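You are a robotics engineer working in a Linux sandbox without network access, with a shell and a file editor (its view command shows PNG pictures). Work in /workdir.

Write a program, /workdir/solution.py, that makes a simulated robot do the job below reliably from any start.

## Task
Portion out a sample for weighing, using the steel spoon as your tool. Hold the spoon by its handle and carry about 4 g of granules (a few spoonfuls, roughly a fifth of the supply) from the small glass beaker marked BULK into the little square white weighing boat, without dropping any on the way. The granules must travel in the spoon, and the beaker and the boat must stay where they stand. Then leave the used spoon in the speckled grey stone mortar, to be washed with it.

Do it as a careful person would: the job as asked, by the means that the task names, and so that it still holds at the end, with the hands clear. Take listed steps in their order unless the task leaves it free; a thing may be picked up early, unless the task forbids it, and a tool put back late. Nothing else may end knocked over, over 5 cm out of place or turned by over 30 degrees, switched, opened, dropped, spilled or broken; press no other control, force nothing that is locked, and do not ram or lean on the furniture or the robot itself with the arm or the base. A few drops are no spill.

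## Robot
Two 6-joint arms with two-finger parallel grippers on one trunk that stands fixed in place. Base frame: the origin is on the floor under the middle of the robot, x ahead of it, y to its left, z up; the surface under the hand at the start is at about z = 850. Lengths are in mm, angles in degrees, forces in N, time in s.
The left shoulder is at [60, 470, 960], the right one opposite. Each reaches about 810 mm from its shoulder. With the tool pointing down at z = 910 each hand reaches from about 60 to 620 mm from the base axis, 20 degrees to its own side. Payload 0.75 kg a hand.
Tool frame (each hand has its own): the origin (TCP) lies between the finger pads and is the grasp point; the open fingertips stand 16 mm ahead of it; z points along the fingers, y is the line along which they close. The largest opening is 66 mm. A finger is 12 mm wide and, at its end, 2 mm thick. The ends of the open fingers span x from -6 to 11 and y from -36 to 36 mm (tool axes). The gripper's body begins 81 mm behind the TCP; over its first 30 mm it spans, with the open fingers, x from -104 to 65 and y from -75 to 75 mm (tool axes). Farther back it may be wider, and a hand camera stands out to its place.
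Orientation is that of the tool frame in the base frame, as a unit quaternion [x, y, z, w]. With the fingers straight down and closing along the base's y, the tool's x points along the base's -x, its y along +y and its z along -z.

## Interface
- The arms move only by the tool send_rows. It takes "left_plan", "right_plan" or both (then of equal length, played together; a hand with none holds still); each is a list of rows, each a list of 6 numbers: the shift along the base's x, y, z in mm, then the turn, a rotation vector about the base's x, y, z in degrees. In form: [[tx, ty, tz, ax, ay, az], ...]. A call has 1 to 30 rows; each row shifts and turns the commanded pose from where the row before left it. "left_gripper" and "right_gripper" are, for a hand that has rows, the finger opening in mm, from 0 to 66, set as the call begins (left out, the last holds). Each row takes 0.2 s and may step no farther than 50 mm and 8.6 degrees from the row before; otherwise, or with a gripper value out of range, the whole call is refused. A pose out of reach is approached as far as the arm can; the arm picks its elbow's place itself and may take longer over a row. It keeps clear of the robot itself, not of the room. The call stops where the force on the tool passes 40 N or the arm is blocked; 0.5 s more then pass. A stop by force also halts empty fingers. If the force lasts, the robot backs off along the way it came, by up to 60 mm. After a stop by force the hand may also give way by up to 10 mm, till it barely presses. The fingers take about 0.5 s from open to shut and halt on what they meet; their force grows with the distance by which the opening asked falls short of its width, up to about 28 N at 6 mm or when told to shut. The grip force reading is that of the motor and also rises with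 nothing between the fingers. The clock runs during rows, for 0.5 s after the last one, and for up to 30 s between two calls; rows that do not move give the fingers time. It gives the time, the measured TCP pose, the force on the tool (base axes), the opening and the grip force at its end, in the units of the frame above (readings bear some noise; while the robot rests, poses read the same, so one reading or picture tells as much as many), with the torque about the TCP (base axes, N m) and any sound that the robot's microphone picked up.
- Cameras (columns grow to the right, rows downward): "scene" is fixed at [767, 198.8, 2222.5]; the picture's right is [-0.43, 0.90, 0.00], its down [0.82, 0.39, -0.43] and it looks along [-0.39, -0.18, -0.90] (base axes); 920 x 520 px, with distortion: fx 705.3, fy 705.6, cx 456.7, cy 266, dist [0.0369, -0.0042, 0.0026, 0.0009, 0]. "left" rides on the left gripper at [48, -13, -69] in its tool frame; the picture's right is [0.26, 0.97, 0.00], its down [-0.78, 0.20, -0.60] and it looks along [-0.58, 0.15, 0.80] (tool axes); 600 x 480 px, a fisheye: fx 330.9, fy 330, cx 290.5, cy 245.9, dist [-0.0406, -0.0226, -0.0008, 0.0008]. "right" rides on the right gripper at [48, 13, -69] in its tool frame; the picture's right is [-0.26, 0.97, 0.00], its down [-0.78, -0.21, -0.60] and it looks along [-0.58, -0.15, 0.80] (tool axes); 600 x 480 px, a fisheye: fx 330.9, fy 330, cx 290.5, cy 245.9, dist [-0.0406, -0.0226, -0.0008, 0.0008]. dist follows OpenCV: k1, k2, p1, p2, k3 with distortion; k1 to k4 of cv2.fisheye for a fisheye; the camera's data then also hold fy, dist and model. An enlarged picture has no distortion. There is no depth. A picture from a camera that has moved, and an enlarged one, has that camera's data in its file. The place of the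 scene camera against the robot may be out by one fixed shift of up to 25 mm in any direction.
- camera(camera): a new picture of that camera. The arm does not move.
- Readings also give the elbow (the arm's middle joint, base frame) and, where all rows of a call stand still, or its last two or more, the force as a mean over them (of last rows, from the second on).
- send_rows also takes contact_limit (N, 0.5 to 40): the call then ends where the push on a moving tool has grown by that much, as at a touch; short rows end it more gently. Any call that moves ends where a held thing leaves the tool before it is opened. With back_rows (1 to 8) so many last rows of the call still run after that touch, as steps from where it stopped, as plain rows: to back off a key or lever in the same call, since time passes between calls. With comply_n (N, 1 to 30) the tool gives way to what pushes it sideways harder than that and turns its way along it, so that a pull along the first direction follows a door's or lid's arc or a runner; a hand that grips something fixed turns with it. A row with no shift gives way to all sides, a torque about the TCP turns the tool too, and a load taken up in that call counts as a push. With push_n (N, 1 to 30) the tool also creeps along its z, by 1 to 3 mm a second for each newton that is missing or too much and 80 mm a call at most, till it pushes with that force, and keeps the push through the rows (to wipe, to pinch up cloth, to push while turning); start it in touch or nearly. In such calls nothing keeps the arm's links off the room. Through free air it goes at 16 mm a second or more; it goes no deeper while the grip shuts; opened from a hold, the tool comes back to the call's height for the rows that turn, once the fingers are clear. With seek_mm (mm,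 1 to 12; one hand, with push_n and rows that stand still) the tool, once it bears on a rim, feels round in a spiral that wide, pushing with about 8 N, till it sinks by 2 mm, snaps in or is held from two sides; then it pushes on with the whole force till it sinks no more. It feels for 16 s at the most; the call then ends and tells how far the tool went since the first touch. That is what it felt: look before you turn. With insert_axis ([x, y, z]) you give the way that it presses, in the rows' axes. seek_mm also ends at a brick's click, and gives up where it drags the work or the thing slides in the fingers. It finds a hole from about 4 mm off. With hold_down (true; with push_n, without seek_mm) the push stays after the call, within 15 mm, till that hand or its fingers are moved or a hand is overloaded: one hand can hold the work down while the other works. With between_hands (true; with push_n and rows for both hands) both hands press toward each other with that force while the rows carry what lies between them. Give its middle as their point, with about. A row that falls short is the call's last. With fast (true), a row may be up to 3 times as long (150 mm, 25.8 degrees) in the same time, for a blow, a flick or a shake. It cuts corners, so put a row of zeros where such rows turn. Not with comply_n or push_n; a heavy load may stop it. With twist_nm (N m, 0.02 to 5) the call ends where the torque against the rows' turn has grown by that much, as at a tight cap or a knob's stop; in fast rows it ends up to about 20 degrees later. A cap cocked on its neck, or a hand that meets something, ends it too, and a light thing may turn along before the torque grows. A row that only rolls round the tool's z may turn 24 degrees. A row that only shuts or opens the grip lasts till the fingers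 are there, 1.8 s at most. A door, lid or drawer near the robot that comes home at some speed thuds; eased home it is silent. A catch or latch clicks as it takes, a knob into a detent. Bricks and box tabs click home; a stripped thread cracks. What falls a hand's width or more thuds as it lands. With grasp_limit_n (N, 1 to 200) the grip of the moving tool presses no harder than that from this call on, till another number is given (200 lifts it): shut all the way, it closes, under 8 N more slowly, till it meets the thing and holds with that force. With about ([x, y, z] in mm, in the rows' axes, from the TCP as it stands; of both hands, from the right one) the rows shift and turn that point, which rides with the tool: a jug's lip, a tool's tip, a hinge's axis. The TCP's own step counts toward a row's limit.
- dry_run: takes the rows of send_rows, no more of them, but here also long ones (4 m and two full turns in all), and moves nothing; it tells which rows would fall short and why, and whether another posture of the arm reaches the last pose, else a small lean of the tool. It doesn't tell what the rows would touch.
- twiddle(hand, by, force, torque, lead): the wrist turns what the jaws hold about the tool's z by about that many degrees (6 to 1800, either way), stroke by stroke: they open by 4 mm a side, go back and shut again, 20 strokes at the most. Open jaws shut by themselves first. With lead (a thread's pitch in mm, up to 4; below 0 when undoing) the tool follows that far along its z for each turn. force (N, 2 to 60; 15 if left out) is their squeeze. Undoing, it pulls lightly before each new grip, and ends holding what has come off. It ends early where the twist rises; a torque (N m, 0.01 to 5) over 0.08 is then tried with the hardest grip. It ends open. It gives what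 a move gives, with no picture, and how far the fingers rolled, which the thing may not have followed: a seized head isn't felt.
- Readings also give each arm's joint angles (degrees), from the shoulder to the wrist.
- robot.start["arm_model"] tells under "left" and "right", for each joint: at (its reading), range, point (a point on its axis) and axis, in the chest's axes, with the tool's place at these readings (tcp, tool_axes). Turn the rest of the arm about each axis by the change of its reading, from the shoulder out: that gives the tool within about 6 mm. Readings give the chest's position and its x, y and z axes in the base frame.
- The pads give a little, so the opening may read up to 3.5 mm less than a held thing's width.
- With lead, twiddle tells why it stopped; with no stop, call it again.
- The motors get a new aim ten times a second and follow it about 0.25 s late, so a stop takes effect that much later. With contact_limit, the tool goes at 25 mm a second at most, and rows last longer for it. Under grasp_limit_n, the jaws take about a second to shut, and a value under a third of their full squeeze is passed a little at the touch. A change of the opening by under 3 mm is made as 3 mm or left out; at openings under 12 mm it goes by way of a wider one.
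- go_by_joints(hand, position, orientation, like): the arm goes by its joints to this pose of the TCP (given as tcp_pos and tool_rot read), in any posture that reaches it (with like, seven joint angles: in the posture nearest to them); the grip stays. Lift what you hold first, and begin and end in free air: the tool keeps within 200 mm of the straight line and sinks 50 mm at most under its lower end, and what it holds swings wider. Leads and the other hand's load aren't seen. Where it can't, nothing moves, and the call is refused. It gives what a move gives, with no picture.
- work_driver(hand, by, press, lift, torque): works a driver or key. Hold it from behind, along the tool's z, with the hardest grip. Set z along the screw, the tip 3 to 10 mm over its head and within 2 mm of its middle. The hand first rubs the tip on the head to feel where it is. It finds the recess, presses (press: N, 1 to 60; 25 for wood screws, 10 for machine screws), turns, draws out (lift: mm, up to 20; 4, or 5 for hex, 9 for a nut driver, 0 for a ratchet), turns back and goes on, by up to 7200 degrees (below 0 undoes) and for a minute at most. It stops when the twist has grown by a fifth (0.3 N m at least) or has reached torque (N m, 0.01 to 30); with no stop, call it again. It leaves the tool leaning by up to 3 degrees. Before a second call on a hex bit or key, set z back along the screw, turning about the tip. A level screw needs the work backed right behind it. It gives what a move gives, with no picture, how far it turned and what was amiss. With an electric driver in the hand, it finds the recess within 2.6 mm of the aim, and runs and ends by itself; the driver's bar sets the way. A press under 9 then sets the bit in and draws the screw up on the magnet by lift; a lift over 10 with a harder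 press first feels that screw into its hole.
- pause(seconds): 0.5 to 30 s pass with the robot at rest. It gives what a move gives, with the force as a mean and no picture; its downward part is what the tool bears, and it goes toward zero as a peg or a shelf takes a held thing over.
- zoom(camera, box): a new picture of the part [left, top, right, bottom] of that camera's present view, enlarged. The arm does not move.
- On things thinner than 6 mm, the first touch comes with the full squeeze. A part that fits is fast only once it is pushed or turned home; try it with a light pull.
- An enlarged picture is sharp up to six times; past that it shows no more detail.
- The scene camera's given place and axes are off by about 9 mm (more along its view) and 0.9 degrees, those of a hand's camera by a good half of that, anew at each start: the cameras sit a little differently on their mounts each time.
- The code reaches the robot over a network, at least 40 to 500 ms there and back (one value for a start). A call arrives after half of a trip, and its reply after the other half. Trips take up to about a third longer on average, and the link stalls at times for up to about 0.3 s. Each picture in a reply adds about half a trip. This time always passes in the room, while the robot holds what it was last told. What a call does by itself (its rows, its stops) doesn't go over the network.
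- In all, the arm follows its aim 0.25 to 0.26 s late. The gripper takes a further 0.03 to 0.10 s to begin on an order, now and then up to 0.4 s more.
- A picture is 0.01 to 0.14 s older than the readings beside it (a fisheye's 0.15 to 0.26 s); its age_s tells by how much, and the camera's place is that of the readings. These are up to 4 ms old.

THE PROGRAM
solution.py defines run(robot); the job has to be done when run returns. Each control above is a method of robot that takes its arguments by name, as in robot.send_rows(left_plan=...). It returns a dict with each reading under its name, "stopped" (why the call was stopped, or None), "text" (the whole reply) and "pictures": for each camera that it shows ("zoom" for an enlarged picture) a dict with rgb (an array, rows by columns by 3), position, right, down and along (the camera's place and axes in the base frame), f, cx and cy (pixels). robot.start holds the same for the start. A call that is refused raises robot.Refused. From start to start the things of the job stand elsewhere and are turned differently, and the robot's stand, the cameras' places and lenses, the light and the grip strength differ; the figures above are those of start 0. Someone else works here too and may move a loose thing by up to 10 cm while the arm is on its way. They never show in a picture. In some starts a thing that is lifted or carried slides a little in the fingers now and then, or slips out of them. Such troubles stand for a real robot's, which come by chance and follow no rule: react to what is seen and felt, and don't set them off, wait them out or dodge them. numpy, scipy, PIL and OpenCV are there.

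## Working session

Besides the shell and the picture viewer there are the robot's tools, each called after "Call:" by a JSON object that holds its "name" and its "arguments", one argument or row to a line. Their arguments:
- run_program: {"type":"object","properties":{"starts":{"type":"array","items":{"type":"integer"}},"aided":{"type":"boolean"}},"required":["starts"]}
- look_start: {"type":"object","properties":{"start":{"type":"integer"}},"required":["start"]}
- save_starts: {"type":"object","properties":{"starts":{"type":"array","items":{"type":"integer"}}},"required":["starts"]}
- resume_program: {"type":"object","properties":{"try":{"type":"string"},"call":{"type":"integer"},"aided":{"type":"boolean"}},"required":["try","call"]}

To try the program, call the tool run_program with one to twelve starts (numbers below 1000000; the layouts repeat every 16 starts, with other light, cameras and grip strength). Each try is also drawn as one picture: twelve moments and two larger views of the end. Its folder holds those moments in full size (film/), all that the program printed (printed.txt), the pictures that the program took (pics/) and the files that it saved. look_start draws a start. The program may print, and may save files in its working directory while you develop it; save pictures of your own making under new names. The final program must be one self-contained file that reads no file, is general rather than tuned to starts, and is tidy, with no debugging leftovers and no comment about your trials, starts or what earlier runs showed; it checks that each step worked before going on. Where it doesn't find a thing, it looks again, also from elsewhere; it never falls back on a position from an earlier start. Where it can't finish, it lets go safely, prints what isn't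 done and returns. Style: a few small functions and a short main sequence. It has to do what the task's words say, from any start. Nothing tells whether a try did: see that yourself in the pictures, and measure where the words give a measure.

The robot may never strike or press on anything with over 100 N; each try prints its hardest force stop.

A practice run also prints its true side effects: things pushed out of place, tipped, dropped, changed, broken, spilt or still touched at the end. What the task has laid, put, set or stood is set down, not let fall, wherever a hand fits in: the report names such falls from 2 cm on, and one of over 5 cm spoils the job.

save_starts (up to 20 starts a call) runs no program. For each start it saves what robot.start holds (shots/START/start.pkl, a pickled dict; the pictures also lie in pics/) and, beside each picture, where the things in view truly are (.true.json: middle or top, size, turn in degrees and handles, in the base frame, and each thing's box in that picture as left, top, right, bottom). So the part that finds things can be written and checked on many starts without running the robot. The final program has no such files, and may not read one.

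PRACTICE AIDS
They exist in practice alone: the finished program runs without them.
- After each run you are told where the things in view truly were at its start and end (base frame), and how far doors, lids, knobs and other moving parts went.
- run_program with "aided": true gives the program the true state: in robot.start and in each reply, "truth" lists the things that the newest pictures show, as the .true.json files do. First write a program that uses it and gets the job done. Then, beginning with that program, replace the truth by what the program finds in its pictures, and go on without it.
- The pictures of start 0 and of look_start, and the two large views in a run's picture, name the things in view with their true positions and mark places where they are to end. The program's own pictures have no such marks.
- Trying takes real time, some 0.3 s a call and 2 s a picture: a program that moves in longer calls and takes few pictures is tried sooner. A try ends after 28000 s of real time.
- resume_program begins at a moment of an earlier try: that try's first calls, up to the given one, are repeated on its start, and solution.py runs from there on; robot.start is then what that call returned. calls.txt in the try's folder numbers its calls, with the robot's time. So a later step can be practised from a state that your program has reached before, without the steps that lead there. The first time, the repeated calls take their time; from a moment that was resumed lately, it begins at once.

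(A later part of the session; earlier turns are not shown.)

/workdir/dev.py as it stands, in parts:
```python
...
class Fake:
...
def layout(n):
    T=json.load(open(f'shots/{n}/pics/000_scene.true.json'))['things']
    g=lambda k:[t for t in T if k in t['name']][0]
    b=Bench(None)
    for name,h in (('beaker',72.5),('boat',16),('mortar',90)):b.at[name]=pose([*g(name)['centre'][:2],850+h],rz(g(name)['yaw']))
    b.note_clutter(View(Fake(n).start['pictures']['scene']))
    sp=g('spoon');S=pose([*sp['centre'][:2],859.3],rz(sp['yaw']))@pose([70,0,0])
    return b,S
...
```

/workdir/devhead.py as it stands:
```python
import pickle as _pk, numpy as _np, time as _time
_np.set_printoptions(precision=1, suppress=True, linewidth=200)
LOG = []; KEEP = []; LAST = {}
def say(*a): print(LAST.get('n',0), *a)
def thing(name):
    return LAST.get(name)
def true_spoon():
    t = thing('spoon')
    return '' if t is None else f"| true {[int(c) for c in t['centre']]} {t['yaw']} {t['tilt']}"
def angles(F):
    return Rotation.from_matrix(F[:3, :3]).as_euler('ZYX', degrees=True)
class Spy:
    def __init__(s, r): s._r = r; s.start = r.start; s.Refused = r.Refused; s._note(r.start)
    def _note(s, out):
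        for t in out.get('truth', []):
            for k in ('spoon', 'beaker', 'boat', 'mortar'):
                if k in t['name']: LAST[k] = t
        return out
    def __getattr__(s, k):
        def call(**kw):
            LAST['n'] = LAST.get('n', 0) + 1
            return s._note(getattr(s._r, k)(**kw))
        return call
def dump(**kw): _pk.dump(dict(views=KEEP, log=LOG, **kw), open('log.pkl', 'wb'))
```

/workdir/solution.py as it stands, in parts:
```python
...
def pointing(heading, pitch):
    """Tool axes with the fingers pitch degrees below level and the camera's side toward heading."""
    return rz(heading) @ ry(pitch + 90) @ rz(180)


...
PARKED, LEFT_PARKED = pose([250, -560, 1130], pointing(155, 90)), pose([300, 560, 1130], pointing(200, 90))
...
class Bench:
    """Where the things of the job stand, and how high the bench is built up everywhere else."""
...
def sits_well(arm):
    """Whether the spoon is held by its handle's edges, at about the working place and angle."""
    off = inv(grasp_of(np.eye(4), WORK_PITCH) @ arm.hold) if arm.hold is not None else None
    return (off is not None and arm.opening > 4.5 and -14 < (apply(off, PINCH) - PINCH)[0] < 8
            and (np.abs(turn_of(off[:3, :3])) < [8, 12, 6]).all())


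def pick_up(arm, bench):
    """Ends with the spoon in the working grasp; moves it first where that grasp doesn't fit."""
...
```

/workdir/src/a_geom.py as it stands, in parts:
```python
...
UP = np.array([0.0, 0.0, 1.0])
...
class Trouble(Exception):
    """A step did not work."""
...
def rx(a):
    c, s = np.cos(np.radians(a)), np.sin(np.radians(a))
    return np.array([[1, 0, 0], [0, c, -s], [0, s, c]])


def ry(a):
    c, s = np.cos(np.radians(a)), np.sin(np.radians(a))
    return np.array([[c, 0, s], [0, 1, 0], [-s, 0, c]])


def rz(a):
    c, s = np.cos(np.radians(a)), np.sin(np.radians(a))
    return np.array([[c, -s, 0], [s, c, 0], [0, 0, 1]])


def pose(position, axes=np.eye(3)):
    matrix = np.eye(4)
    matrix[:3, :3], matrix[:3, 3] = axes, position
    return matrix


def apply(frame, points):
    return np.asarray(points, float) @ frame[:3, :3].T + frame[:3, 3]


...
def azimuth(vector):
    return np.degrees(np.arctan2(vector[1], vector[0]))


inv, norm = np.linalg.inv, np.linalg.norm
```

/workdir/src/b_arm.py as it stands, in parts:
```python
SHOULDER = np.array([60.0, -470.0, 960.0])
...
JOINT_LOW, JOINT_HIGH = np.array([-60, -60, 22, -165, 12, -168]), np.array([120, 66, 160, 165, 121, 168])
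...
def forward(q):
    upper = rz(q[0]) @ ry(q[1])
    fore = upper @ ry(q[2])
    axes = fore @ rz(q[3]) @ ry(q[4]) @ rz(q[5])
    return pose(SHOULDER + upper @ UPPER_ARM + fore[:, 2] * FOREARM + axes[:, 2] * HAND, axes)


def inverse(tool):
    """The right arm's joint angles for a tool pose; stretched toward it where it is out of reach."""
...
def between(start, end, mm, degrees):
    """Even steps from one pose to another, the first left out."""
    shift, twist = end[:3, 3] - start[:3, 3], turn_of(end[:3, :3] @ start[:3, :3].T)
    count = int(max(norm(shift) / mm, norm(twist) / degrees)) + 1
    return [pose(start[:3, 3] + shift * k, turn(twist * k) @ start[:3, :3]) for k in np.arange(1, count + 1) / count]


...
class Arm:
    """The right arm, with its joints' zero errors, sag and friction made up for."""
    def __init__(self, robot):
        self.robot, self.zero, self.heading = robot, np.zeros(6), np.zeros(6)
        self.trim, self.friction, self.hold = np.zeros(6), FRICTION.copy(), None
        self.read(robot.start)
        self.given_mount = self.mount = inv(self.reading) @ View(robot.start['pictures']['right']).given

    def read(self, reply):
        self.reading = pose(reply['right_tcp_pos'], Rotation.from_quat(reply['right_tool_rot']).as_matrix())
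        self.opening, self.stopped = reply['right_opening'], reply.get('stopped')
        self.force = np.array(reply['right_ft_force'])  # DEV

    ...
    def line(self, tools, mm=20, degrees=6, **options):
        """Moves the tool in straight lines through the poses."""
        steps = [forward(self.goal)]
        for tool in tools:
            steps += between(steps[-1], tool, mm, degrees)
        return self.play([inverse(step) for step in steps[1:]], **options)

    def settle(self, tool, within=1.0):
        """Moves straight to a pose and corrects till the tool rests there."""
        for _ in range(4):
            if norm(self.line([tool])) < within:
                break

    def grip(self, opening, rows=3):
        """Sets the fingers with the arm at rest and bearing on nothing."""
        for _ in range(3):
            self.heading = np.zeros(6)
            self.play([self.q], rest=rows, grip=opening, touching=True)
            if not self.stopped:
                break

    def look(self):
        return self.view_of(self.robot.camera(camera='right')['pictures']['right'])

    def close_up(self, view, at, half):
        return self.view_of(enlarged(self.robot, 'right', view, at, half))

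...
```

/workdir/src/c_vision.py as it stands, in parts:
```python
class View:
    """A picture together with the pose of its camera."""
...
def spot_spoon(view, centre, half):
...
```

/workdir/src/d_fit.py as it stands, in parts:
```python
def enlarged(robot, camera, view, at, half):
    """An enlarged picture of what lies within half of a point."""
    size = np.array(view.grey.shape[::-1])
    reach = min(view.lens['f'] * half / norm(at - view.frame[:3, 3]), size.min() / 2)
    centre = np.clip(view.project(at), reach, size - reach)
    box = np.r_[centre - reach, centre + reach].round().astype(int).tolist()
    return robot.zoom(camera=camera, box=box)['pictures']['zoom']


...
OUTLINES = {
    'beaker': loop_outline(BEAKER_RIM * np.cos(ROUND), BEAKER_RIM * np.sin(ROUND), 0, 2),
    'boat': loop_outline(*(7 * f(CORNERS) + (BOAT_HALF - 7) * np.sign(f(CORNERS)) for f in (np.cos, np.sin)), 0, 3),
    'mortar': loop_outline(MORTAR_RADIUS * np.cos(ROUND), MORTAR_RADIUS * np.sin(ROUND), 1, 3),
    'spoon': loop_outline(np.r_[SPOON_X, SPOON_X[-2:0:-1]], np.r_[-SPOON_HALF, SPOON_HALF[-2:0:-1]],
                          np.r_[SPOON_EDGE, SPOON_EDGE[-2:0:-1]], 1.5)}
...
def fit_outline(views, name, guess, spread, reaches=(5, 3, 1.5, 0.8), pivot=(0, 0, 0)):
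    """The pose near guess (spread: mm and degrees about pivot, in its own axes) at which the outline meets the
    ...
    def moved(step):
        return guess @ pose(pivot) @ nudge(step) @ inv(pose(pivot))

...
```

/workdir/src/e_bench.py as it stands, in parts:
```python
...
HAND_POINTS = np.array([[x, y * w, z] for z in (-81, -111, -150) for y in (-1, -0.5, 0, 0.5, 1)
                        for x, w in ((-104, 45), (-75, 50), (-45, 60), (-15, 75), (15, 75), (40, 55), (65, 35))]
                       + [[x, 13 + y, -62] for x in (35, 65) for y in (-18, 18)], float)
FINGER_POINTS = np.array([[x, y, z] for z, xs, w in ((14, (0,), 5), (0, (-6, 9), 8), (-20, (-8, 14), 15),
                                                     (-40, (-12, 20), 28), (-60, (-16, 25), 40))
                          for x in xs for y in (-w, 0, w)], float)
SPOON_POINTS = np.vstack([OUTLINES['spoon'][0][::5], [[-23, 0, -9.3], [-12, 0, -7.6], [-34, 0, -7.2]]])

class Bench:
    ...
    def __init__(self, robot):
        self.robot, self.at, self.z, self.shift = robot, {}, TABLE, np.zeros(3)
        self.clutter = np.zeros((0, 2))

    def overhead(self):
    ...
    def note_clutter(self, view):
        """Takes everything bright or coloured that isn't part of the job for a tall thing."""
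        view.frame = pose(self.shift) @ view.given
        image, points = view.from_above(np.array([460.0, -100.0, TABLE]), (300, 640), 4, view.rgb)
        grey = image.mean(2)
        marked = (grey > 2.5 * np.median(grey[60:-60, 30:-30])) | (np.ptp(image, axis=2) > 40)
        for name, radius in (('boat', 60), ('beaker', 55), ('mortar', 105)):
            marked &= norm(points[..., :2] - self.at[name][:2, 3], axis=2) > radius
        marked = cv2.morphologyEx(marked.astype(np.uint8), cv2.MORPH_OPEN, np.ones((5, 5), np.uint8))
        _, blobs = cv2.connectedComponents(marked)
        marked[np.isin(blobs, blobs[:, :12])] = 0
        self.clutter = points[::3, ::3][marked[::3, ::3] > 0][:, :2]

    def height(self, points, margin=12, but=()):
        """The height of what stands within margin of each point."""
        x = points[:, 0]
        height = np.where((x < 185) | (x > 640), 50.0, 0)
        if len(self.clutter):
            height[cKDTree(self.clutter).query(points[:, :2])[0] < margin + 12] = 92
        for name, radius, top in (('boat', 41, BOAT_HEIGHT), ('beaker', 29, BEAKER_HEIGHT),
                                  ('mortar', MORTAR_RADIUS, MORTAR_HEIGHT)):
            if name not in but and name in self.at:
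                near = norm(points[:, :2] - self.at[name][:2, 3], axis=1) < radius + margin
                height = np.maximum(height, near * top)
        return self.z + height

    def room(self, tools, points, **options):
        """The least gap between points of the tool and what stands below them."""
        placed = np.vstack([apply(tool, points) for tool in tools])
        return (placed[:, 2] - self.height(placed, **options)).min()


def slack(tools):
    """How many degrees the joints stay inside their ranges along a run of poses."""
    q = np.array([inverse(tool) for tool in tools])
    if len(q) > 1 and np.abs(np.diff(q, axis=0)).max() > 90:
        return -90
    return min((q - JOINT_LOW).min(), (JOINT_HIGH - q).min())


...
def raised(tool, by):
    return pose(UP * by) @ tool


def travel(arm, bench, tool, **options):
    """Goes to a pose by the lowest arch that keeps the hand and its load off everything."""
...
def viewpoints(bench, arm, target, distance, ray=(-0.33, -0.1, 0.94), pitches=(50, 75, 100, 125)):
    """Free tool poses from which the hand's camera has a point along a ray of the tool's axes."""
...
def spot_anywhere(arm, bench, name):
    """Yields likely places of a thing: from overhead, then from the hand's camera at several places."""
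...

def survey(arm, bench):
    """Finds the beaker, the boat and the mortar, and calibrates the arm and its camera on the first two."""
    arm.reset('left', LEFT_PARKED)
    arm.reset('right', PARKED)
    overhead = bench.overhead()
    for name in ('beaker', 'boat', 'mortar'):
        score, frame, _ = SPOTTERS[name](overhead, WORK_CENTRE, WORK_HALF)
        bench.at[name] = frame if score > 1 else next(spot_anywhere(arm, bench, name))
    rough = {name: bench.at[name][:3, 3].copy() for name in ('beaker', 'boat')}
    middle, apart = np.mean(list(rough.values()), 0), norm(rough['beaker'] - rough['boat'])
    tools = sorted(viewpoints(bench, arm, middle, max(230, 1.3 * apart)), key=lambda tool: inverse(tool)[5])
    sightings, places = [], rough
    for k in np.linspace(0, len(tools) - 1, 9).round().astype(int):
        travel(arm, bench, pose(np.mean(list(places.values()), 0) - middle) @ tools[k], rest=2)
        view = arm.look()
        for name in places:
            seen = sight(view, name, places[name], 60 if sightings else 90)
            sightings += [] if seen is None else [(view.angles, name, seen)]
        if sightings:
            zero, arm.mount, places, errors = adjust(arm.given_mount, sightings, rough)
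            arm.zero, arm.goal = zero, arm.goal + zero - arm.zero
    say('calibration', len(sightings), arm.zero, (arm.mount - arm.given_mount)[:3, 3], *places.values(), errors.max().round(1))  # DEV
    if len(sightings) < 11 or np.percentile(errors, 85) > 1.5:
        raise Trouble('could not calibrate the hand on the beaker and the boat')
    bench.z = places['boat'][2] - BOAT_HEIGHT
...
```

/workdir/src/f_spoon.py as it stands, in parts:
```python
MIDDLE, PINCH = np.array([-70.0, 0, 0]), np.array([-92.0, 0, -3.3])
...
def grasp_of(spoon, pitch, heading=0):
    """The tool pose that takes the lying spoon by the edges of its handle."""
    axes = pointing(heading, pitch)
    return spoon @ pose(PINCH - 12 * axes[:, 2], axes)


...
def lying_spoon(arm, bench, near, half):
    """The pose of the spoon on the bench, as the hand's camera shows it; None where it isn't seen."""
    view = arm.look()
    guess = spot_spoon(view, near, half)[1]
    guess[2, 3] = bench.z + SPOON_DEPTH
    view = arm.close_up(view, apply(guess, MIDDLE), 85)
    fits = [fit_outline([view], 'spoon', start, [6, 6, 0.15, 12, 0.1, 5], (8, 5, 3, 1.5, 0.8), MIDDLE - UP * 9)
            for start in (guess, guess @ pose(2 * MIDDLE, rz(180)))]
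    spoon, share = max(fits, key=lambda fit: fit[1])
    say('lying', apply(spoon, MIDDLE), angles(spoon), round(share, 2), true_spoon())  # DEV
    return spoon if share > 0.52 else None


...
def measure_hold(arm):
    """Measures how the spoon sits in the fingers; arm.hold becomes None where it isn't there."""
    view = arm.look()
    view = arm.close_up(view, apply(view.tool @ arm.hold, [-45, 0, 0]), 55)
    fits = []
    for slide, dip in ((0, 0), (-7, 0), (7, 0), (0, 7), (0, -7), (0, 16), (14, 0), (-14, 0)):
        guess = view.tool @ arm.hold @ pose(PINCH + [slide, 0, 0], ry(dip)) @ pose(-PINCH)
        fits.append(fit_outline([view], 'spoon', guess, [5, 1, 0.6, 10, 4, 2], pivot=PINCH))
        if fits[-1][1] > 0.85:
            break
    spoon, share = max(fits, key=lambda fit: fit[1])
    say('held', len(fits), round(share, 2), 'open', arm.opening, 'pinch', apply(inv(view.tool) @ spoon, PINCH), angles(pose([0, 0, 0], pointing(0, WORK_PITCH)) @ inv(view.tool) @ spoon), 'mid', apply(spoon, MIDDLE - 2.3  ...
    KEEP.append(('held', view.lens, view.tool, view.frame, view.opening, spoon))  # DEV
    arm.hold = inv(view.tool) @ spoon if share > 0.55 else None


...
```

```bash
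cd /workdir; python3 - <<'EOF'
s=open('/workdir/src/e_bench.py').read()
a=s.index('FINGER_POINTS =');b=s.index('SPOON_POINTS =')
s=s[:a]+'''FINGER_POINTS = np.array([[x, y * np.interp(-z, (-14, 0, 20, 60), (5, 8, 15, 40)), z] for z in range(14, -65, -6)
                          for x in np.interp(-z, (-14, -6, 60), (0.3, 1, 2.6)) * np.array([-6, 9])
                          for y in (-1, -0.5, 0, 0.5, 1)])
'''+s[b:]
s=s.replace("SPOON_POINTS = np.vstack([OUTLINES['spoon'][0][::5], [[-23, 0, -9.3], [-12, 0, -7.6], [-34, 0, -7.2]]])",
'''SPOON_POINTS = np.vstack([OUTLINES['spoon'][0][::4], [[-5, 0, -4.8], [-12, 0, -7.6], [-23, 0, -9.3], [-34, 0, -7.2]],
                          [[x, y, -5.5] for x in (-14, -23, -32) for y in (-8, 8)]])''')
s=s.replace('''        self.clutter = np.zeros((0, 2))
''','''        self.clutter = None
''').replace('''        self.clutter = points[::3, ::3][marked[::3, ::3] > 0][:, :2]
''','''        self.clutter = cKDTree(points[::3, ::3][marked[::3, ::3] > 0][:, :2])
''').replace('''        if len(self.clutter):
            height[cKDTree(self.clutter).query(points[:, :2])[0] < margin + 12] = 92
''','''        if self.clutter is not None:
            height[np.isfinite(self.clutter.query(points[:, :2], distance_upper_bound=margin + 12)[0])] = 92
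''')
s=s.replace('''def survey(''','''def measure_place(arm, bench, name):
    """Measures where a thing stands. Returns the picture of it; None where it isn't at its place."""
    view = arm.look(bench.at[name][:3, 3], 85 if name == 'mortar' else 48)
    frame, share = fit_outline([view], name, bench.at[name], [6, 6, 0.2, 0.1, 0.1, 5],
                               (14, 9, 5, 3, 2) if name == 'mortar' else (8, 5, 3, 1.5, 1))
    say(name, (frame - bench.at[name])[:3, 3], round(share, 2), thing(name) and thing(name)['centre'])  # DEV
    keep(name, view, frame)  # DEV
    if share < 0.55:
        return None
    bench.at[name] = pose(frame[:3, 3], rz(azimuth(frame[:3, 0])))
    return view


def locate(arm, bench, name, tool_for):
    """Looks at a thing from the pose that tool_for gives; searches for it where it has been moved."""
    for guess in chain([bench.at[name]], spot_anywhere(arm, bench, name)):
        bench.at[name] = guess
        travel(arm, bench, tool_for(), rest=2)
        view = measure_place(arm, bench, name)
        if view is not None:
            return view
    raise Trouble(f'the {name} was not found')


def survey(''')
open('/workdir/src/e_bench.py','w').write(s)

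s=open('/workdir/src/b_arm.py').read()
a=s.index('    def look(self)')
s=s[:a]+'''    def look(self, at=None, half=None):
        """A picture from the hand's camera: the whole of it, or enlarged on what lies within half of a point."""
        if at is None:
            view = View(self.robot.camera(camera='right')['pictures']['right'])
        else:
            self.camera.frame = self.tool @ self.mount
            view = enlarged(self.robot, 'right', self.camera, at, half)
        view.angles, view.opening = inverse(view.given @ inv(self.given_mount)), self.opening
        view.tool = forward(view.angles + self.zero)
        view.frame = view.tool @ self.mount
        return view
'''
s=s.replace('''        self.given_mount = self.mount = inv(self.reading) @ View(robot.start['pictures']['right']).given
''','''        self.camera = View(robot.start['pictures']['right'])
        self.given_mount = self.mount = inv(self.reading) @ self.camera.given
''')
open('/workdir/src/b_arm.py','w').write(s)
s=open('/workdir/src/d_fit.py').read()
s=s.replace("return robot.zoom(camera=camera, box=box)['pictures']['zoom']","return View(robot.zoom(camera=camera, box=box)['pictures']['zoom'])")
open('/workdir/src/d_fit.py','w').write(s)
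s=open('/workdir/src/f_spoon.py').read()
s=s.replace('''    view = arm.look()
    guess = spot_spoon(view, near, half)[1]
''','''    guess = spot_spoon(arm.look(), near, half)[1]
''').replace("arm.close_up(view, apply(guess, MIDDLE), 85)","arm.look(apply(guess, MIDDLE), 85)").replace('''    view = arm.look()
    view = arm.close_up(view, apply(view.tool @ arm.hold, [-45, 0, 0]), 55)
''','''    view = arm.look(apply(arm.tool @ arm.hold, [-40, 0, 0]), 45)
''').replace("KEEP.append(('held', view.lens, view.tool, view.frame, view.opening, spoon))","keep('held', view, spoon)").replace("    return spoon if share > 0.52","    keep('lying', view, spoon)  # DEV\n    return spoon if share > 0.52").replace("> 0.85:","> 0.75:")
open('/workdir/src/f_spoon.py','w').write(s)
EOF
cat >> devhead.py <<'EOF'
def keep(n, v, *m): KEEP.append((n, v.lens, v.tool, v.frame, getattr(v, 'opening', 0), *m))
EOF
cat > src/g_portion.py <<'EOF'


BOWL, BOWL_HALF, CARRY = np.array([-22.0, 0, 0]), np.array([22, 14.4]), 104.0
# The tip's way through the beaker: ahead of its axis, above the bench, and the spoon's pitch.
ENTER = [(16, CARRY, 0), (12, 90, 28), (5, 74, 54), (0, 42, 72)]
DIG = [(0, 22, 72), (0, 8, 72), (11, 8, 65), (17.5, 9, 60), (21, 12, 57), (23, 20, 51.5)]
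LIFT = [(23, 28, 46), (23, 36, 39.5), (23, 44, 32.5), (23, 52, 25), (23, 60, 16.5), (22, 68, 9), (20, 78, 3)]
SETTLE = [(17, 96, -8), (15, 114, -23), (16, CARRY, 0)]
# Pitches and rolls at which the bowl is empty.
TIPPED = [(45, 85), (45, -85), (60, 70), (60, -70), (72, 45), (72, -45)]


def foot(bench, name):
    return pose(np.r_[bench.at[name][:2, 3], bench.z])


def scoop_way(bench, heading, drift, steps=ENTER + DIG + LIFT + SETTLE, reach=23):
    """The spoon's poses while scooping; its heading drifts with its pitch."""
    return [foot(bench, 'beaker') @ pose(UP * height, rz(heading + drift * (1 - pitch / 72)))
            @ pose([ahead * reach / 23, 0, 0], ry(pitch)) for ahead, height, pitch in steps]


def pour_way(bench, heading, drift, pitch, roll, aim=(0, 0, 0)):
    """The spoon's poses from level above the boat to tipped, with the bowl's low lip just over the boat's floor."""
    way = []
    for above, dip, part in ((CARRY - 29, 0, 0), (18, 4, 0), (0, 14, 0), (0, 14, 0.2), (0, 14, 0.4), (0, 14, 0.7), (0, 14, 1)):
        axes = rz(heading + drift * part) @ ry(dip + (pitch - dip) * part) @ rx(roll * part)
        down = -axes[2, :2] * BOWL_HALF
        lip = BOWL + [8, 0, 0] + np.r_[down * BOWL_HALF * (0.7, 1.3), 0] / np.hypot(norm(down), 6)
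        spoon = pose(aim - axes @ lip, axes)
        points = apply(spoon, SPOON_POINTS)
        floor = np.interp(norm(points[:, :2], axis=1), (14, 23), (12, 21))
        way.append(foot(bench, 'boat') @ raised(spoon, above + (floor - points[:, 2]).max()))
    return way


def carry_way(start, end):
    """Level poses of the spoon, with its bowl on a straight line."""
    return [step @ pose(-BOWL) for step in between(start @ pose(BOWL), end @ pose(BOWL), 20, 8)]


def tools_for(arm, spoons):
    grasp = inv(arm.hold)
    return [spoon @ grasp for spoon in spoons]


def merit(arm, bench, spoons):
    """Positive where the arm can take the spoon through these poses; the more room, the higher."""
    tools = tools_for(arm, spoons)
    joints = slack(tools)
    if joints < 0:
        return joints
    rooms = (bench.room(tools, HAND_POINTS) - 8, bench.room(tools, FINGER_POINTS, but=['beaker']),
             bench.room(spoons, SPOON_POINTS, margin=4, but=['beaker', 'boat']) * 4)
    return min(joints, 15, *rooms) + joints / 20


def plan_round(arm, bench):
    """The ways of scooping and of pouring that suit the arm best."""
    def usable(way_of, choices):
        ways = [(choice, way_of(bench, *choice)) for choice in choices]
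        rated = [(merit(arm, bench, way), choice, way) for choice, way in ways]
        return [(rating - abs(choice[1]) / 15, choice, way) for rating, choice, way in rated if rating > 0]

    scoops = usable(scoop_way, product(range(0, 360, 10), (0, -20, 20, -40, 40, -60, 60)))
    pours = usable(pour_way, [(*a, *b) for a, b in product(product(range(0, 360, 10), (0, -30, 30)), TIPPED)])
    pairs = [(min(a[0], b[0]) + (a[0] + b[0]) / 10 - 2 * norm(a[2][-1][:3, 0] - b[2][0][:3, 0]), a, b)
             for a, b in product(scoops, pours)]
    for _, scoop, pour in sorted(pairs, key=lambda pair: -pair[0]):
        if merit(arm, bench, carry_way(scoop[2][-1], pour[2][0])) > 3:
            say('plan', scoop[1], pour[1], np.array([scoop[0], pour[0], merit(arm, bench, carry_way(scoop[2][-1], pour[2][0]))]), len(scoops), len(pours))  # DEV
            return scoop[1], pour[1]
    say(len(scoops), len(pours))  # DEV
    raise Trouble('found no way from the beaker to the boat')


def scoop(arm, bench, plan, reach):
    """Takes a spoonful along the beaker's far wall and lets it settle in the bowl."""
    def way(steps):
        return tools_for(arm, scoop_way(bench, *plan, steps, reach))

    locate(arm, bench, 'beaker', lambda: way(ENTER)[0])
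    arm.line(way(ENTER[:3]), mm=10)
    arm.settle(way(ENTER)[3])
    if measure_place(arm, bench, 'beaker') is None:
        raise Trouble('the spoon is not in the beaker')
    misses = []
    for steps in (DIG[:2], DIG[2:4], DIG[4:], LIFT[:3], LIFT[3:]):
        arm.line(way(steps), mm=4, degrees=3)
        misses.append(rz(-plan[0]) @ ((arm.tool - way(steps)[-1]) @ arm.hold)[:3, 3])  # DEV
    say('misses', *misses)  # DEV
    arm.line(way(SETTLE[:2]), mm=6, degrees=3, rest=3)
    arm.line(way(SETTLE[2:]), mm=6, degrees=3, rest=2)
    keep('load', arm.look(apply(arm.tool @ arm.hold, BOWL), 24))  # DEV


def deliver(arm, bench, plan, aim):
    """Carries the spoonful level to the boat and tips it in."""
    def way():
        return pour_way(bench, *plan, aim)

    arm.line(tools_for(arm, carry_way(forward(arm.goal) @ arm.hold, way()[0])), mm=10, degrees=3, rest=2)
    measure_hold(arm)
    if arm.hold is None:
        raise Trouble('the spoon has left the fingers')
    if measure_place(arm, bench, 'boat') is None:
        raise Trouble('the boat is not at its place')
    tools = tools_for(arm, way())
    arm.line(tools[:2], mm=6, degrees=3)
    arm.line(tools[2:3], mm=4, degrees=3)
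    arm.line(tools[3:], mm=3, degrees=4, rest=4)
    arm.line([raised(tool, 25) for tool in tools[:1:-1]] + tools[:1], mm=12)


def beside_boat(arm, bench, heading, ahead, aside):
    """A tool pose that holds the spoon level, with the boat in view next to it."""
    spoons = [foot(bench, 'boat') @ pose(UP * (CARRY + 8), rz(heading + swing)) @ pose([ahead, aside, 0])
              for swing in (0, -15, 15, -30, 30, -45, 45, -60, 60)]
    return max(spoons, key=lambda spoon: min(merit(arm, bench, [spoon]), 5)) @ inv(arm.hold)
EOF
cat > src/h_mortar.py <<'EOF'


# The mortar's surface: distances from its axis, and heights above the bench.
MORTAR_SURFACE = (0, 30, 34, 41, 47.5, 49, 51, 65, 66), (21, 21, 23, 32, 41, 53, 91, 91, 0)
OPEN_FINGER_POINTS = FINGER_POINTS + np.sign(FINGER_POINTS) * [0, 7, 0]


def over_mortar(bench, points, margin):
    """The least height of points above the mortar, with its wall taken thicker by margin."""
    radius = norm(points[:, :2] - bench.at['mortar'][:2, 3], axis=1)
    radius += np.clip(58 - radius, -margin, margin)
    return (points[:, 2] - bench.z - np.interp(radius, *MORTAR_SURFACE)).min()


def mortar_way(arm, bench):
    """Tool poses above the mortar, with the spoon as low in it as can be, and drawn back from there."""
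    ways, hand = [], np.vstack([HAND_POINTS, OPEN_FINGER_POINTS])
    for heading, pitch, roll, ahead in product(range(0, 360, 10), (42, 48, 54, 62), range(-90, 91, 30), (22, 31)):
        spoon = foot(bench, 'mortar') @ pose(np.zeros(3), rz(heading)) @ pose([ahead, 0, 0], ry(pitch) @ rx(roll))
        spoon = raised(spoon, 1 - over_mortar(bench, apply(spoon, SPOON_POINTS), 2))
        tool = spoon @ inv(arm.hold)
        back = tool @ pose([0, 0, -35])
        tools = [raised(tool, 80), tool, back, raised(back, 40)]
        joints = slack(tools)
        if joints > 0 and over_mortar(bench, apply(tool, hand), 4) > 3 and bench.room(tools, hand, but=['mortar']) > 10:
            ways.append((apply(spoon, MIDDLE)[2] + abs(roll) / 12 - min(joints, 10), tools))
            ways[-1] += ((heading, pitch, roll, ahead), np.array([apply(spoon, MIDDLE)[2] - bench.z, spoon[2, 3] - bench.z, joints]))  # DEV
    if not ways:
        raise Trouble('found no way into the mortar')
    say('mortar way', len(ways), *min(ways, key=lambda way: way[0])[2:])  # DEV
    return min(ways, key=lambda way: way[0])[1]


def above_mortar(arm, bench):
    centre = bench.at['mortar'][:3, 3]
    tools = viewpoints(bench, arm, centre, 230, ray=(-0.45, 0.1, 0.88), pitches=(20, 30, 40, 50, 60))
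    return min(tools, key=lambda tool: norm((tool @ arm.mount)[:2, 3] - centre[:2]) + norm(inverse(tool) - arm.goal) / 3)


def leave_in_mortar(arm, bench):
    """Stands the spoon in the mortar, lets go and draws back."""
    locate(arm, bench, 'mortar', lambda: above_mortar(arm, bench))
    above, inside, back, clear = mortar_way(arm, bench)
    travel(arm, bench, above)
    arm.line([raised(inside, 12)], mm=10)
    arm.settle(raised(inside, 6))
    arm.line([inside], mm=3, touching=True)
    say('inside', (arm.tool - inside)[:3, 3], true_spoon())  # DEV
    arm.grip(20, rows=5)
    say('open', true_spoon())  # DEV
    arm.hold = None
    arm.line([back], mm=5, touching=True)
    arm.line([clear], rest=2)
    say('left', true_spoon(), thing('mortar') and thing('mortar')['centre'])  # DEV
EOF
cat > t.py <<'EOF'
exec(open('dev.py').read())
class A:hold=inv(grasp_of(np.eye(4),54));goal=np.array([50,20,100,0,60,90]);mount=inv(pose([0,0,0]))@Arm(Fake(0)).mount
for n in range(16):
    b,S=layout(n);print(n,[round(norm(b.at[k][:2,3]-SHOULDER[:2])) for k in ('beaker','boat','mortar')],end=' ')
    t=_time.time()
    try:
        sc,po=plan_round(A,b);t1=_time.time()
        print('     ',np.array([merit(A,b,[beside_boat(A,b,po[0],a,s)@A.hold]) for a,s in ((65,50),(65,-50),(25,50))]),(above_mortar(A,b)@A.mount-b.at['mortar'])[:3,3],end=' ')
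        mortar_way(A,b)
    except Trouble as e:print(e)
print(t1-t,_time.time()-t1)
EOF
python3 t.py
```

```text
0 [449, 536, 720] 0 plan (130, 0) (140, 0, 72, -45) [15.77 15.94 15.96] 73 62
      [16.63 16.   16.44] [-23.15 -89.1  210.77] 0 mortar way 27 (100, 62, -90, 22) [84.27 22.47 11.41]
1 [531, 545, 744] 0 plan (130, 0) (130, 0, 72, -45) [15.84 16.64 16.4 ] 24 49
      [17.23 16.12 17.28] [-23.15 -89.1  210.77] 0 mortar way 16 (120, 62, -90, 22) [84.27 22.47 10.19]
2 [364, 571, 745] 0 plan (120, 0) (120, 0, 72, -45) [16.17 16.4  16.53] 55 68
      [17.    6.85 17.06] [-23.15 -89.1  210.77] 0 mortar way 15 (130, 62, -90, 22) [84.27 22.47 13.34]
3 [449, 604, 807] 0 plan (120, 0) (120, 0, 72, -45) [15.82 16.01 16.13] 44 57
      [16.67 15.8  16.74] [ -23.15 -124.35  192.1 ] found no way into the mortar
4 [487, 653, 776] 0 plan (130, -20) (110, 0, 60, -70) [15.01 14.67 15.94] 30 26
      [16.37 16.17 16.56] [ -23.15 -124.35  192.1 ] found no way into the mortar
5 [455, 418, 728] 0 plan (300, 0) (300, 0, 45, 85) [16.02 15.87 15.87] 60 184
      [15.91 16.25 12.75] [-23.15 -89.1  210.77] 0 mortar way 24 (100, 62, -90, 22) [84.27 22.47 13.08]
6 [495, 500, 674] 0 plan (120, 0) (120, 0, 72, -45) [16.08 17.05 16.83] 57 110
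      [17.65 16.71 17.52] [-23.15 -51.15 223.04] 0 mortar way 93 (110, 54, -60, 22) [79.27 22.64 17.62]
7 [471, 461, 627] 0 plan (120, 0) (120, 0, 72, -45) [16.12 16.9  17.07] 32 64
      [17.28 17.36 17.22] [-19.35 -17.24 228.54] 0 mortar way 189 (160, 48, -30, 31) [75.01 22.98  7.37]
8 [552, 584, 782] 0 plan (160, -60) (100, 0, 60, -70) [ 3.17 16.54 17.02] 17 61
      [16.82 16.66 16.81] [ -23.15 -124.35  192.1 ] found no way into the mortar
9 [553, 484, 734] 0 plan (160, -60) (100, 0, 72, -45) [ 0.76 16.49 16.92] 11 69
      [16.63 17.09 16.74] [-23.15 -89.1  210.77] 0 mortar way 22 (120, 62, -90, 22) [84.27 22.47 17.43]
10 [457, 553, 792] 0 plan (130, 0) (130, 0, 72, -45) [16.19 15.97 16.  ] 44 81
      [16.76 15.96 16.62] [ -54.55 -114.12  192.1 ] found no way into the mortar
11 [368, 461, 736] 0 plan (110, 0) (120, 0, 72, -45) [16.49 17.02 17.18] 57 132
      [17.64 17.03 17.47] [-45.43 -80.08 210.77] 0 mortar way 20 (100, 62, -90, 22) [84.27 22.47 10.21]
12 [348, 537, 662] 0 plan (120, 0) (120, 0, 72, -45) [16.51 16.67 16.81] 59 75
      [17.28 16.18 17.31] [-23.15 -51.15 223.04] 0 mortar way 106 (100, 54, -60, 22) [79.27 22.64 19.13]
13 [401, 548, 748] 0 plan (120, 0) (130, 0, 72, -45) [16.37 16.39 16.5 ] 81 67
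      [17.05 11.17 17.05] [-23.15 -89.1  210.77] 0 mortar way 14 (10, 62, 90, 22) [84.33 22.52 10.47]
14 [430, 532, 636] 0 plan (130, 0) (130, 0, 72, -45) [16.07 16.45 16.56] 49 80
      [17.13 15.86 17.  ] [-19.35 -17.24 228.54] 0 mortar way 152 (100, 54, -60, 22) [79.27 22.64 19.73]
15 [459, 658, 717] 0 plan (110, 0) (100, 0, 60, -70) [15.76 15.83 16.12] 44 21
      [16.42 16.24 16.65] [-23.15 -89.1  210.77] 0 mortar way 28 (100, 62, -90, 22) [84.27 22.47 14.93]
0.8656988143920898 0.49921226501464844
```

```bash
cd /workdir; cat > t.py <<'EOF'
exec(open('dev.py').read())
class A:hold=inv(grasp_of(np.eye(4),54));goal=np.array([50,20,100,0,60,90]);mount=inv(pose([0,0,0]))@Arm(Fake(0)).mount
for n in (8,9):
  b,S=layout(n);print({k:v[:2,3] for k,v in b.at.items()})
  for h in (150,160,170,290,300,310):
    for dr in (20,40,60):
        dr=-dr if h<200 else dr
        W=scoop_way(b,h,dr);T=tools_for(A,W);q=np.array([inverse(t) for t in T]);m=np.minimum(q-JOINT_LOW,JOINT_HIGH-q)
        if slack(T)>-8:print(h,dr,round(slack(T)),np.unravel_index(m.argmin(),m.shape),round(b.room(T,HAND_POINTS)),round(b.room(T,FINGER_POINTS,but=['beaker'])),round(merit(A,b,W),1))
EOF
python3 t.py | sed 's/np.int64//g'
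```

```text
{'beaker': array([447., -77.]), 'boat': array([321.,  52.]), 'mortar': array([323., 266.])}
150 -40 5 ((2), (2)) 34 72 5.7
150 -60 4 ((2), (2)) 34 72 4.1
160 -60 7 ((2), (2)) 34 72 7.2
170 -60 1 ((1), (2)) 34 72 1.3
290 60 7 ((2), (2)) 19 72 7.4
300 40 6 ((2), (2)) 19 72 6.0
300 60 4 ((2), (2)) 34 72 4.4
310 20 4 ((2), (2)) 18 72 4.4
310 40 2 ((2), (2)) 19 72 2.6
310 60 1 ((2), (2)) 34 72 0.6
{'beaker': array([440., -68.]), 'boat': array([284., -41.]), 'mortar': array([325., 215.])}
150 -40 3 ((2), (2)) 34 72 3.0
150 -60 1 ((2), (2)) 34 72 1.1
160 -60 5 ((2), (2)) 34 72 4.8
170 -60 2 ((1), (2)) 34 72 2.0
290 60 5 ((2), (2)) 18 70 5.8
300 40 4 ((2), (2)) 18 70 4.2
300 60 2 ((2), (2)) 19 72 2.4
310 20 2 ((2), (2)) 18 70 2.4
310 40 0 ((2), (2)) 18 70 0.3
310 60 -2 ((2), (2)) 34 72 -2.1
```

```bash
cd /workdir; python3 - <<'EOF'
s=open('/workdir/src/g_portion.py').read()
s=s.replace("ENTER = [(16, CARRY, 0), (12, 90, 28), (5, 74, 54), (0, 42, 72)]","ENTER = [(16, CARRY, 0), (14, 84, 14), (11, 68, 36), (6, 54, 56), (2, 42, 68)]")
s=s.replace("arm.line(way(ENTER[:3]), mm=10)\n    arm.settle(way(ENTER)[3])","arm.line(way(ENTER), mm=8, degrees=5)\n    arm.settle(way(ENTER)[-1])")
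open('/workdir/src/g_portion.py','w').write(s)
s=open('/workdir/src/h_mortar.py').read()
s=s.replace("product(range(0, 360, 10), (42, 48, 54, 62), range(-90, 91, 30), (22, 31))","product(range(0, 360, 10), (48, 56, 64, 72), range(-150, 151, 30), (0, 12, 24))")
s=s.replace("tools = [raised(tool, 80), tool, back, raised(back, 40)]","tools = [pose(inward * 20 + UP * 80) @ tool, raised(tool, 35), tool, back, raised(back, 40)]")
s=s.replace("    for heading, pitch","    inward = rz(azimuth(SHOULDER - bench.at['mortar'][:3, 3]))[:, 0]\n    for heading, pitch")
s=s.replace("above, inside, back, clear =","above, near, inside, back, clear =").replace("arm.line([raised(inside, 12)], mm=10)","arm.line([near, raised(inside, 12)], mm=10)")
open('/workdir/src/h_mortar.py','w').write(s)
EOF
cat > t.py <<'EOF'
exec(open('dev.py').read())
class A:hold=inv(grasp_of(np.eye(4),54));goal=np.array([50,20,100,0,60,90]);mount=inv(pose([0,0,0]))@Arm(Fake(0)).mount
for n in range(16):
    b,S=layout(n);print(n,[round(norm(b.at[k][:2,3]-SHOULDER[:2])) for k in ('beaker','boat','mortar')],end=' ')
    t=_time.time()
    try:
        if n in(1,8,9):sc,po=plan_round(A,b)
        t1=_time.time();mortar_way(A,b)
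    except Trouble as e:print(e)
print(t1-t,_time.time()-t1)
EOF
python3 t.py
```

```text
0 [449, 536, 720] 0 mortar way 316 (140, 56, -60, 24) [80.59 22.55  7.15]
1 [531, 545, 744] 0 plan (130, 0) (130, 0, 72, -45) [15.93 16.64 16.4 ] 25 49
0 mortar way 216 (110, 64, -90, 0) [85.28 22.37 15.09]
2 [364, 571, 745] 0 mortar way 191 (110, 64, -90, 0) [85.28 22.37 12.66]
3 [449, 604, 807] 0 mortar way 32 (70, 64, -150, 0) [84.7  21.79  8.43]
4 [487, 653, 776] 0 mortar way 98 (90, 64, -120, 0) [85.13 22.21 13.18]
5 [455, 418, 728] 0 mortar way 267 (90, 64, -90, 0) [85.28 22.37 14.7 ]
6 [495, 500, 674] 0 mortar way 525 (110, 56, -60, 24) [80.59 22.55 20.8 ]
7 [471, 461, 627] 0 mortar way 798 (290, 56, 30, 24) [80.03 22.   10.03]
8 [552, 584, 782] 0 plan (150, -40) (100, 0, 60, -70) [11.74 16.54 16.85] 21 61
0 mortar way 76 (90, 64, -120, 0) [85.13 22.21 10.12]
9 [553, 484, 734] 0 plan (150, -40) (110, 0, 72, -45) [10.78 16.95 16.93] 21 69
0 mortar way 240 (100, 64, -90, 0) [85.28 22.37 13.02]
10 [457, 553, 792] 0 mortar way 60 (90, 64, -120, 0) [85.13 22.21 11.15]
11 [368, 461, 736] 0 mortar way 246 (90, 64, -90, 0) [85.28 22.37 14.1 ]
12 [348, 537, 662] 0 mortar way 612 (100, 56, -60, 24) [80.59 22.55 21.21]
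13 [401, 548, 748] 0 mortar way 198 (110, 64, -90, 0) [85.28 22.37 14.33]
14 [430, 532, 636] 0 mortar way 743 (300, 56, 30, 24) [80.03 22.   10.25]
15 [459, 658, 717] 0 mortar way 334 (140, 56, -60, 24) [80.59 22.55 10.3 ]
1.430511474609375e-06 1.4631288051605225
```

```bash
cd /workdir; cat > devdump.py <<'EOF'
def scene_zoom(robot,bench,name,at,half):
    v=enlarged(robot,'scene',bench.ov,at,half);v.frame[:3,3]+=bench.shift;keep(name,v,at)
def dump_boat(robot,arm,bench):
    B=bench.at['boat'];best=[]
    for h in (0,90,180,270):
      for p in (40,50,60,75):
        g=B@pose([0,0,4],pointing(h,p));F=B@pose([0,0,0],rz(h));hold=inv(g)@F
        s=slack([g,raised(g,90)]);r=bench.room([g],HAND_POINTS)
        if s>0 and r>0:best.append((min(s,r,10)+p/100,g,F,hold))
    _,g,F,hold=max(best,key=lambda b:b[0])
    travel(arm,bench,raised(g,50),grip=66);arm.settle(raised(g,22));arm.line([g],mm=4,touching=True)
    arm.grip(52,5);arm.line([raised(g,110)],mm=8);say('boat held',arm.opening,thing('boat')['centre'])
    at=np.array([365,-370,bench.z]);best=[]
    for h in range(0,360,10):
        for p,r in ((100,0),(50,100),(50,-100),(75,90),(75,-90)):
            W=[pose(at+[0,70*(k-.65),75],rz(h)@ry(p*k)@rx(r*k)) for k in (0,.3,.45,.6,.8,1)];W[0]=raised(W[0],50)
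            T=[w@inv(hold) for w in W];C=[s@inv(hold) for s in between(raised(F,110),W[0],20,8)]
            best.append((min(slack(T),slack(C+T[:1]),bench.room(T,HAND_POINTS),12)-abs(h-azimuth(F[:3,0])%360)/100,T,C))
    s,T,C=max(best,key=lambda b:b[0]);say('dump merit',s)
    arm.line(C,mm=12,degrees=4);arm.line(T,mm=3,degrees=2,rest=3)
    arm.line([pose([0,0,d])@T[-1] for d in (15,-10,15,-10,30)],mm=40)
    arm.line([raised(T[0],60)]);travel(arm,bench,PARKED)
    scene_zoom(robot,bench,'table',at,150)
EOF
cat > exp13.py <<'EOF'
AIMS=[(0,0,0),(-5,6,0),(-5,-6,0),(5,6,0),(5,-6,0),(0,0,0)]
def run(robot):
    robot=Spy(robot);arm=Arm(robot);bench=Bench(robot)
    try:
        survey(arm,bench);bench.ov=View(robot.start['pictures']['scene']);bench.ov.frame[:3,3]+=bench.shift
        for k in range(4):
            if not sits_well(arm):pick_up(arm,bench)
            sc,po=plan_round(arm,bench)
            scoop(arm,bench,sc,23.5)
            deliver(arm,bench,po,np.array(AIMS[k]))
            for a,s in ((65,50),(65,-50),(25,50)):
                locate(arm,bench,'boat',lambda:beside_boat(arm,bench,po[0],a,s));KEEP[-1]=('count',)+KEEP[-1][1:]
            measure_hold(arm)
        leave_in_mortar(arm,bench)
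        travel(arm,bench,PARKED)
        scene_zoom(robot,bench,'smortar',bench.at['mortar'][:3,3],130)
        scene_zoom(robot,bench,'sall',(bench.at['boat']+bench.at['beaker'])[:3,3]/2,240)
        dump_boat(robot,arm,bench)
    except Trouble as e: print(e)
    dump(at=bench.at,z=bench.z)
EOF
cat devhead.py src/*.py devdump.py exp13.py > solution.py
```

```text
(no output)
```

Call:
{"name": "run_program", "arguments": {
  "starts": [3],
  "aided": true
}}

```text
start 3: the program ran to its end; ended at 444 s after 215 calls; force stops 0; side effects: boat white tipped; spilled 4 ml or g; boat white was pushed out of place; boat white is still touched; something was spilt; picture: runs/025_start3/film.png
truly, at the start (base frame, mm): sampling spoon middle [282.0, -270.0, 857.0], turned 113.0 degrees; beaker middle [294.0, -87.0, 886.0], turned -141.0 degrees; weighing boat middle [404.0, 27.0, 858.0], turned -18.0 degrees; mortar middle [413.0, 256.0, 895.0], turned -80.0 degrees; granulate jar cap middle [548.0, -350.0, 927.0], turned -96.0 degrees; granulate jar middle [548.0, -350.0, 891.0], turned -96.0 degrees
truly, at the end (base frame, mm): sampling spoon middle [430.0, 227.0, 925.0], turned 113.0 degrees; beaker middle [290.0, -82.0, 886.0], turned -140.0 degrees; weighing boat middle [254.0, -563.0, 1123.0], turned 153.0 degrees; mortar middle [413.0, 256.0, 895.0], turned -80.0 degrees; release card middle [518.0, -570.0, 851.0], turned -86.0 degrees; blister pouch middle [578.0, 670.0, 854.0], turned -96.0 degrees; bench towel middle [371.0, 848.0, 851.0], its own corners [[250.0, 999.0, 852.0], [258.0, 701.0, 852.0], [482.0, 702.0, 851.0], [473.0, 999.0, 851.0]], 100% lying open
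truly, parts that move: prep bench fourth drawer slides from 0 (shut) to 380 (open) mm: 0 at the start, 0 to 0 on the way, 0 at the end
86.0, 886.0]
98 beaker [-0.1  0.5 -0. ] 0.96 [293.0, -86.0, 886.0]
103 misses [ 1.6 -0.7 -2.1] [ 0.3  0.1 -0.7] [-0.1 -1.3 -1.2] [-0.7 -2.   1.2] [ 0.7  1.6 -2.9]
108 held 1 0.8 open 6.0 pinch [ 0.  -0.7 12.4] [ 0.8 -1.2  1. ] mid [424.8 -14.4 954.2] [120.    0.6  -4.7] | true [428, -18, 954] 120.0 3
109 boat [-0.6  0.1 -0.2] 0.88 [404.0, 27.0, 858.0]
116 boat [ 0.9 -0.5 -0. ] 0.95 [404.0, 27.0, 858.0]
118 boat [-1.3 -0.2  0. ] 0.72 [404.0, 27.0, 858.0]
120 boat [ 0.9  0.7 -0.1] 0.99 [404.0, 27.0, 858.0]
121 held 1 0.89 open 6.0 pinch [-0.2 -0.8 12.1] [ 0.8 -1.8  3.5] mid [379.  -34.8 958.1] [120.1  -1.1   2.5] | true [382, -38, 958] 120.0 2
121 plan (120, 0) (120, 0, 72, -45) [16.1 16.2 16.3] 51 64
123 beaker [-0.3  0.2 -0. ] 0.71 [292.0, -85.0, 886.0]
126 beaker [-0.3  0.3  0.2] 0.96 [292.0, -85.0, 886.0]
131 misses [-1.  -0.7 -1.6] [-0.6  0.1  1. ] [-1.1 -0.7 -0.1] [ 0.1 -0.9  0.1] [-1.  -0.5 -0.9]
136 held 1 0.88 open 6.0 pinch [ 0.2 -0.6 12. ] [ 0.9 -1.6  0.3] mid [424.8 -26.1 952.4] [120.   -0.1  -3.5] | true [428, -30, 952] 120.0 1
137 boat [-0.4  0.3 -0. ] 0.85 [404.0, 27.0, 858.0]
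144 boat [ 0.7 -1.  -0. ] 0.97 [404.0, 26.0, 858.0]
146 boat [-0.8 -0.6  0. ] 0.68 [404.0, 26.0, 858.0]
148 boat [ 0.8  1.1 -0.1] 0.97 [404.0, 26.0, 858.0]
149 held 1 0.86 open 6.0 pinch [-0.4 -0.7 11.4] [ 0.8 -2.7  3.6] mid [381.2 -34.8 960.4] [119.6  -1.5   3.1] | true [384, -38, 959] 119.0 2
149 plan (120, 0) (120, 0, 72, -45) [16.  16.1 16.3] 48 64
151 beaker [-0.6  0.5 -0. ] 0.82 [291.0, -84.0, 886.0]
157 beaker [-0.3  0.8 -0.1] 0.94 [292.0, -85.0, 886.0]
162 misses [-1.1  1.1 -3.1] [-0.8 -0.4  1.4] [-0.6 -0.9  0.1] [ 0.2 -1.  -0. ] [-0.2  3.  -3.6]
167 held 1 0.86 open 6.0 pinch [ 0.1 -0.6 11.5] [ 0.3 -3.8  0.6] mid [434.7 -13.1 956.1] [119.8  -1.1  -3.6] | true [438, -17, 955] 119.0 2
168 boat [-0.8  0.1  0.1] 0.9 [404.0, 26.0, 858.0]
175 boat [ 0.8 -0.6 -0. ] 1.0 [404.0, 26.0, 858.0]
177 boat [-1.1 -0.5 -0. ] 0.74 [404.0, 26.0, 858.0]
179 boat [ 0.7  0.8 -0.2] 0.95 [404.0, 26.0, 858.0]
180 held 1 0.89 open 6.0 pinch [-0.6 -0.6 11.3] [ 0.5 -5.3  2.6] mid [379.5 -37.2 959.1] [119.9  -2.    2.2] | true [382, -40, 958] 119.0 3
182 mortar [ 0.2 -7.4  0. ] 0.63 [413.0, 256.0, 895.0]
182 mortar way 12 (110, 48, -90, 0) [91.7 39.7  8.2]
189 inside [-0.6  0.5 -1. ] | true [431, 213, 941] 108.0 91
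190 open | true [430, 226, 925] 113.0 48
192 left | true [430, 226, 925] 113.0 48 [413.0, 256.0, 895.0]
205 boat held 58.5 [403.0, 24.0, 972.0]
205 dump merit 11.777906792018722
```

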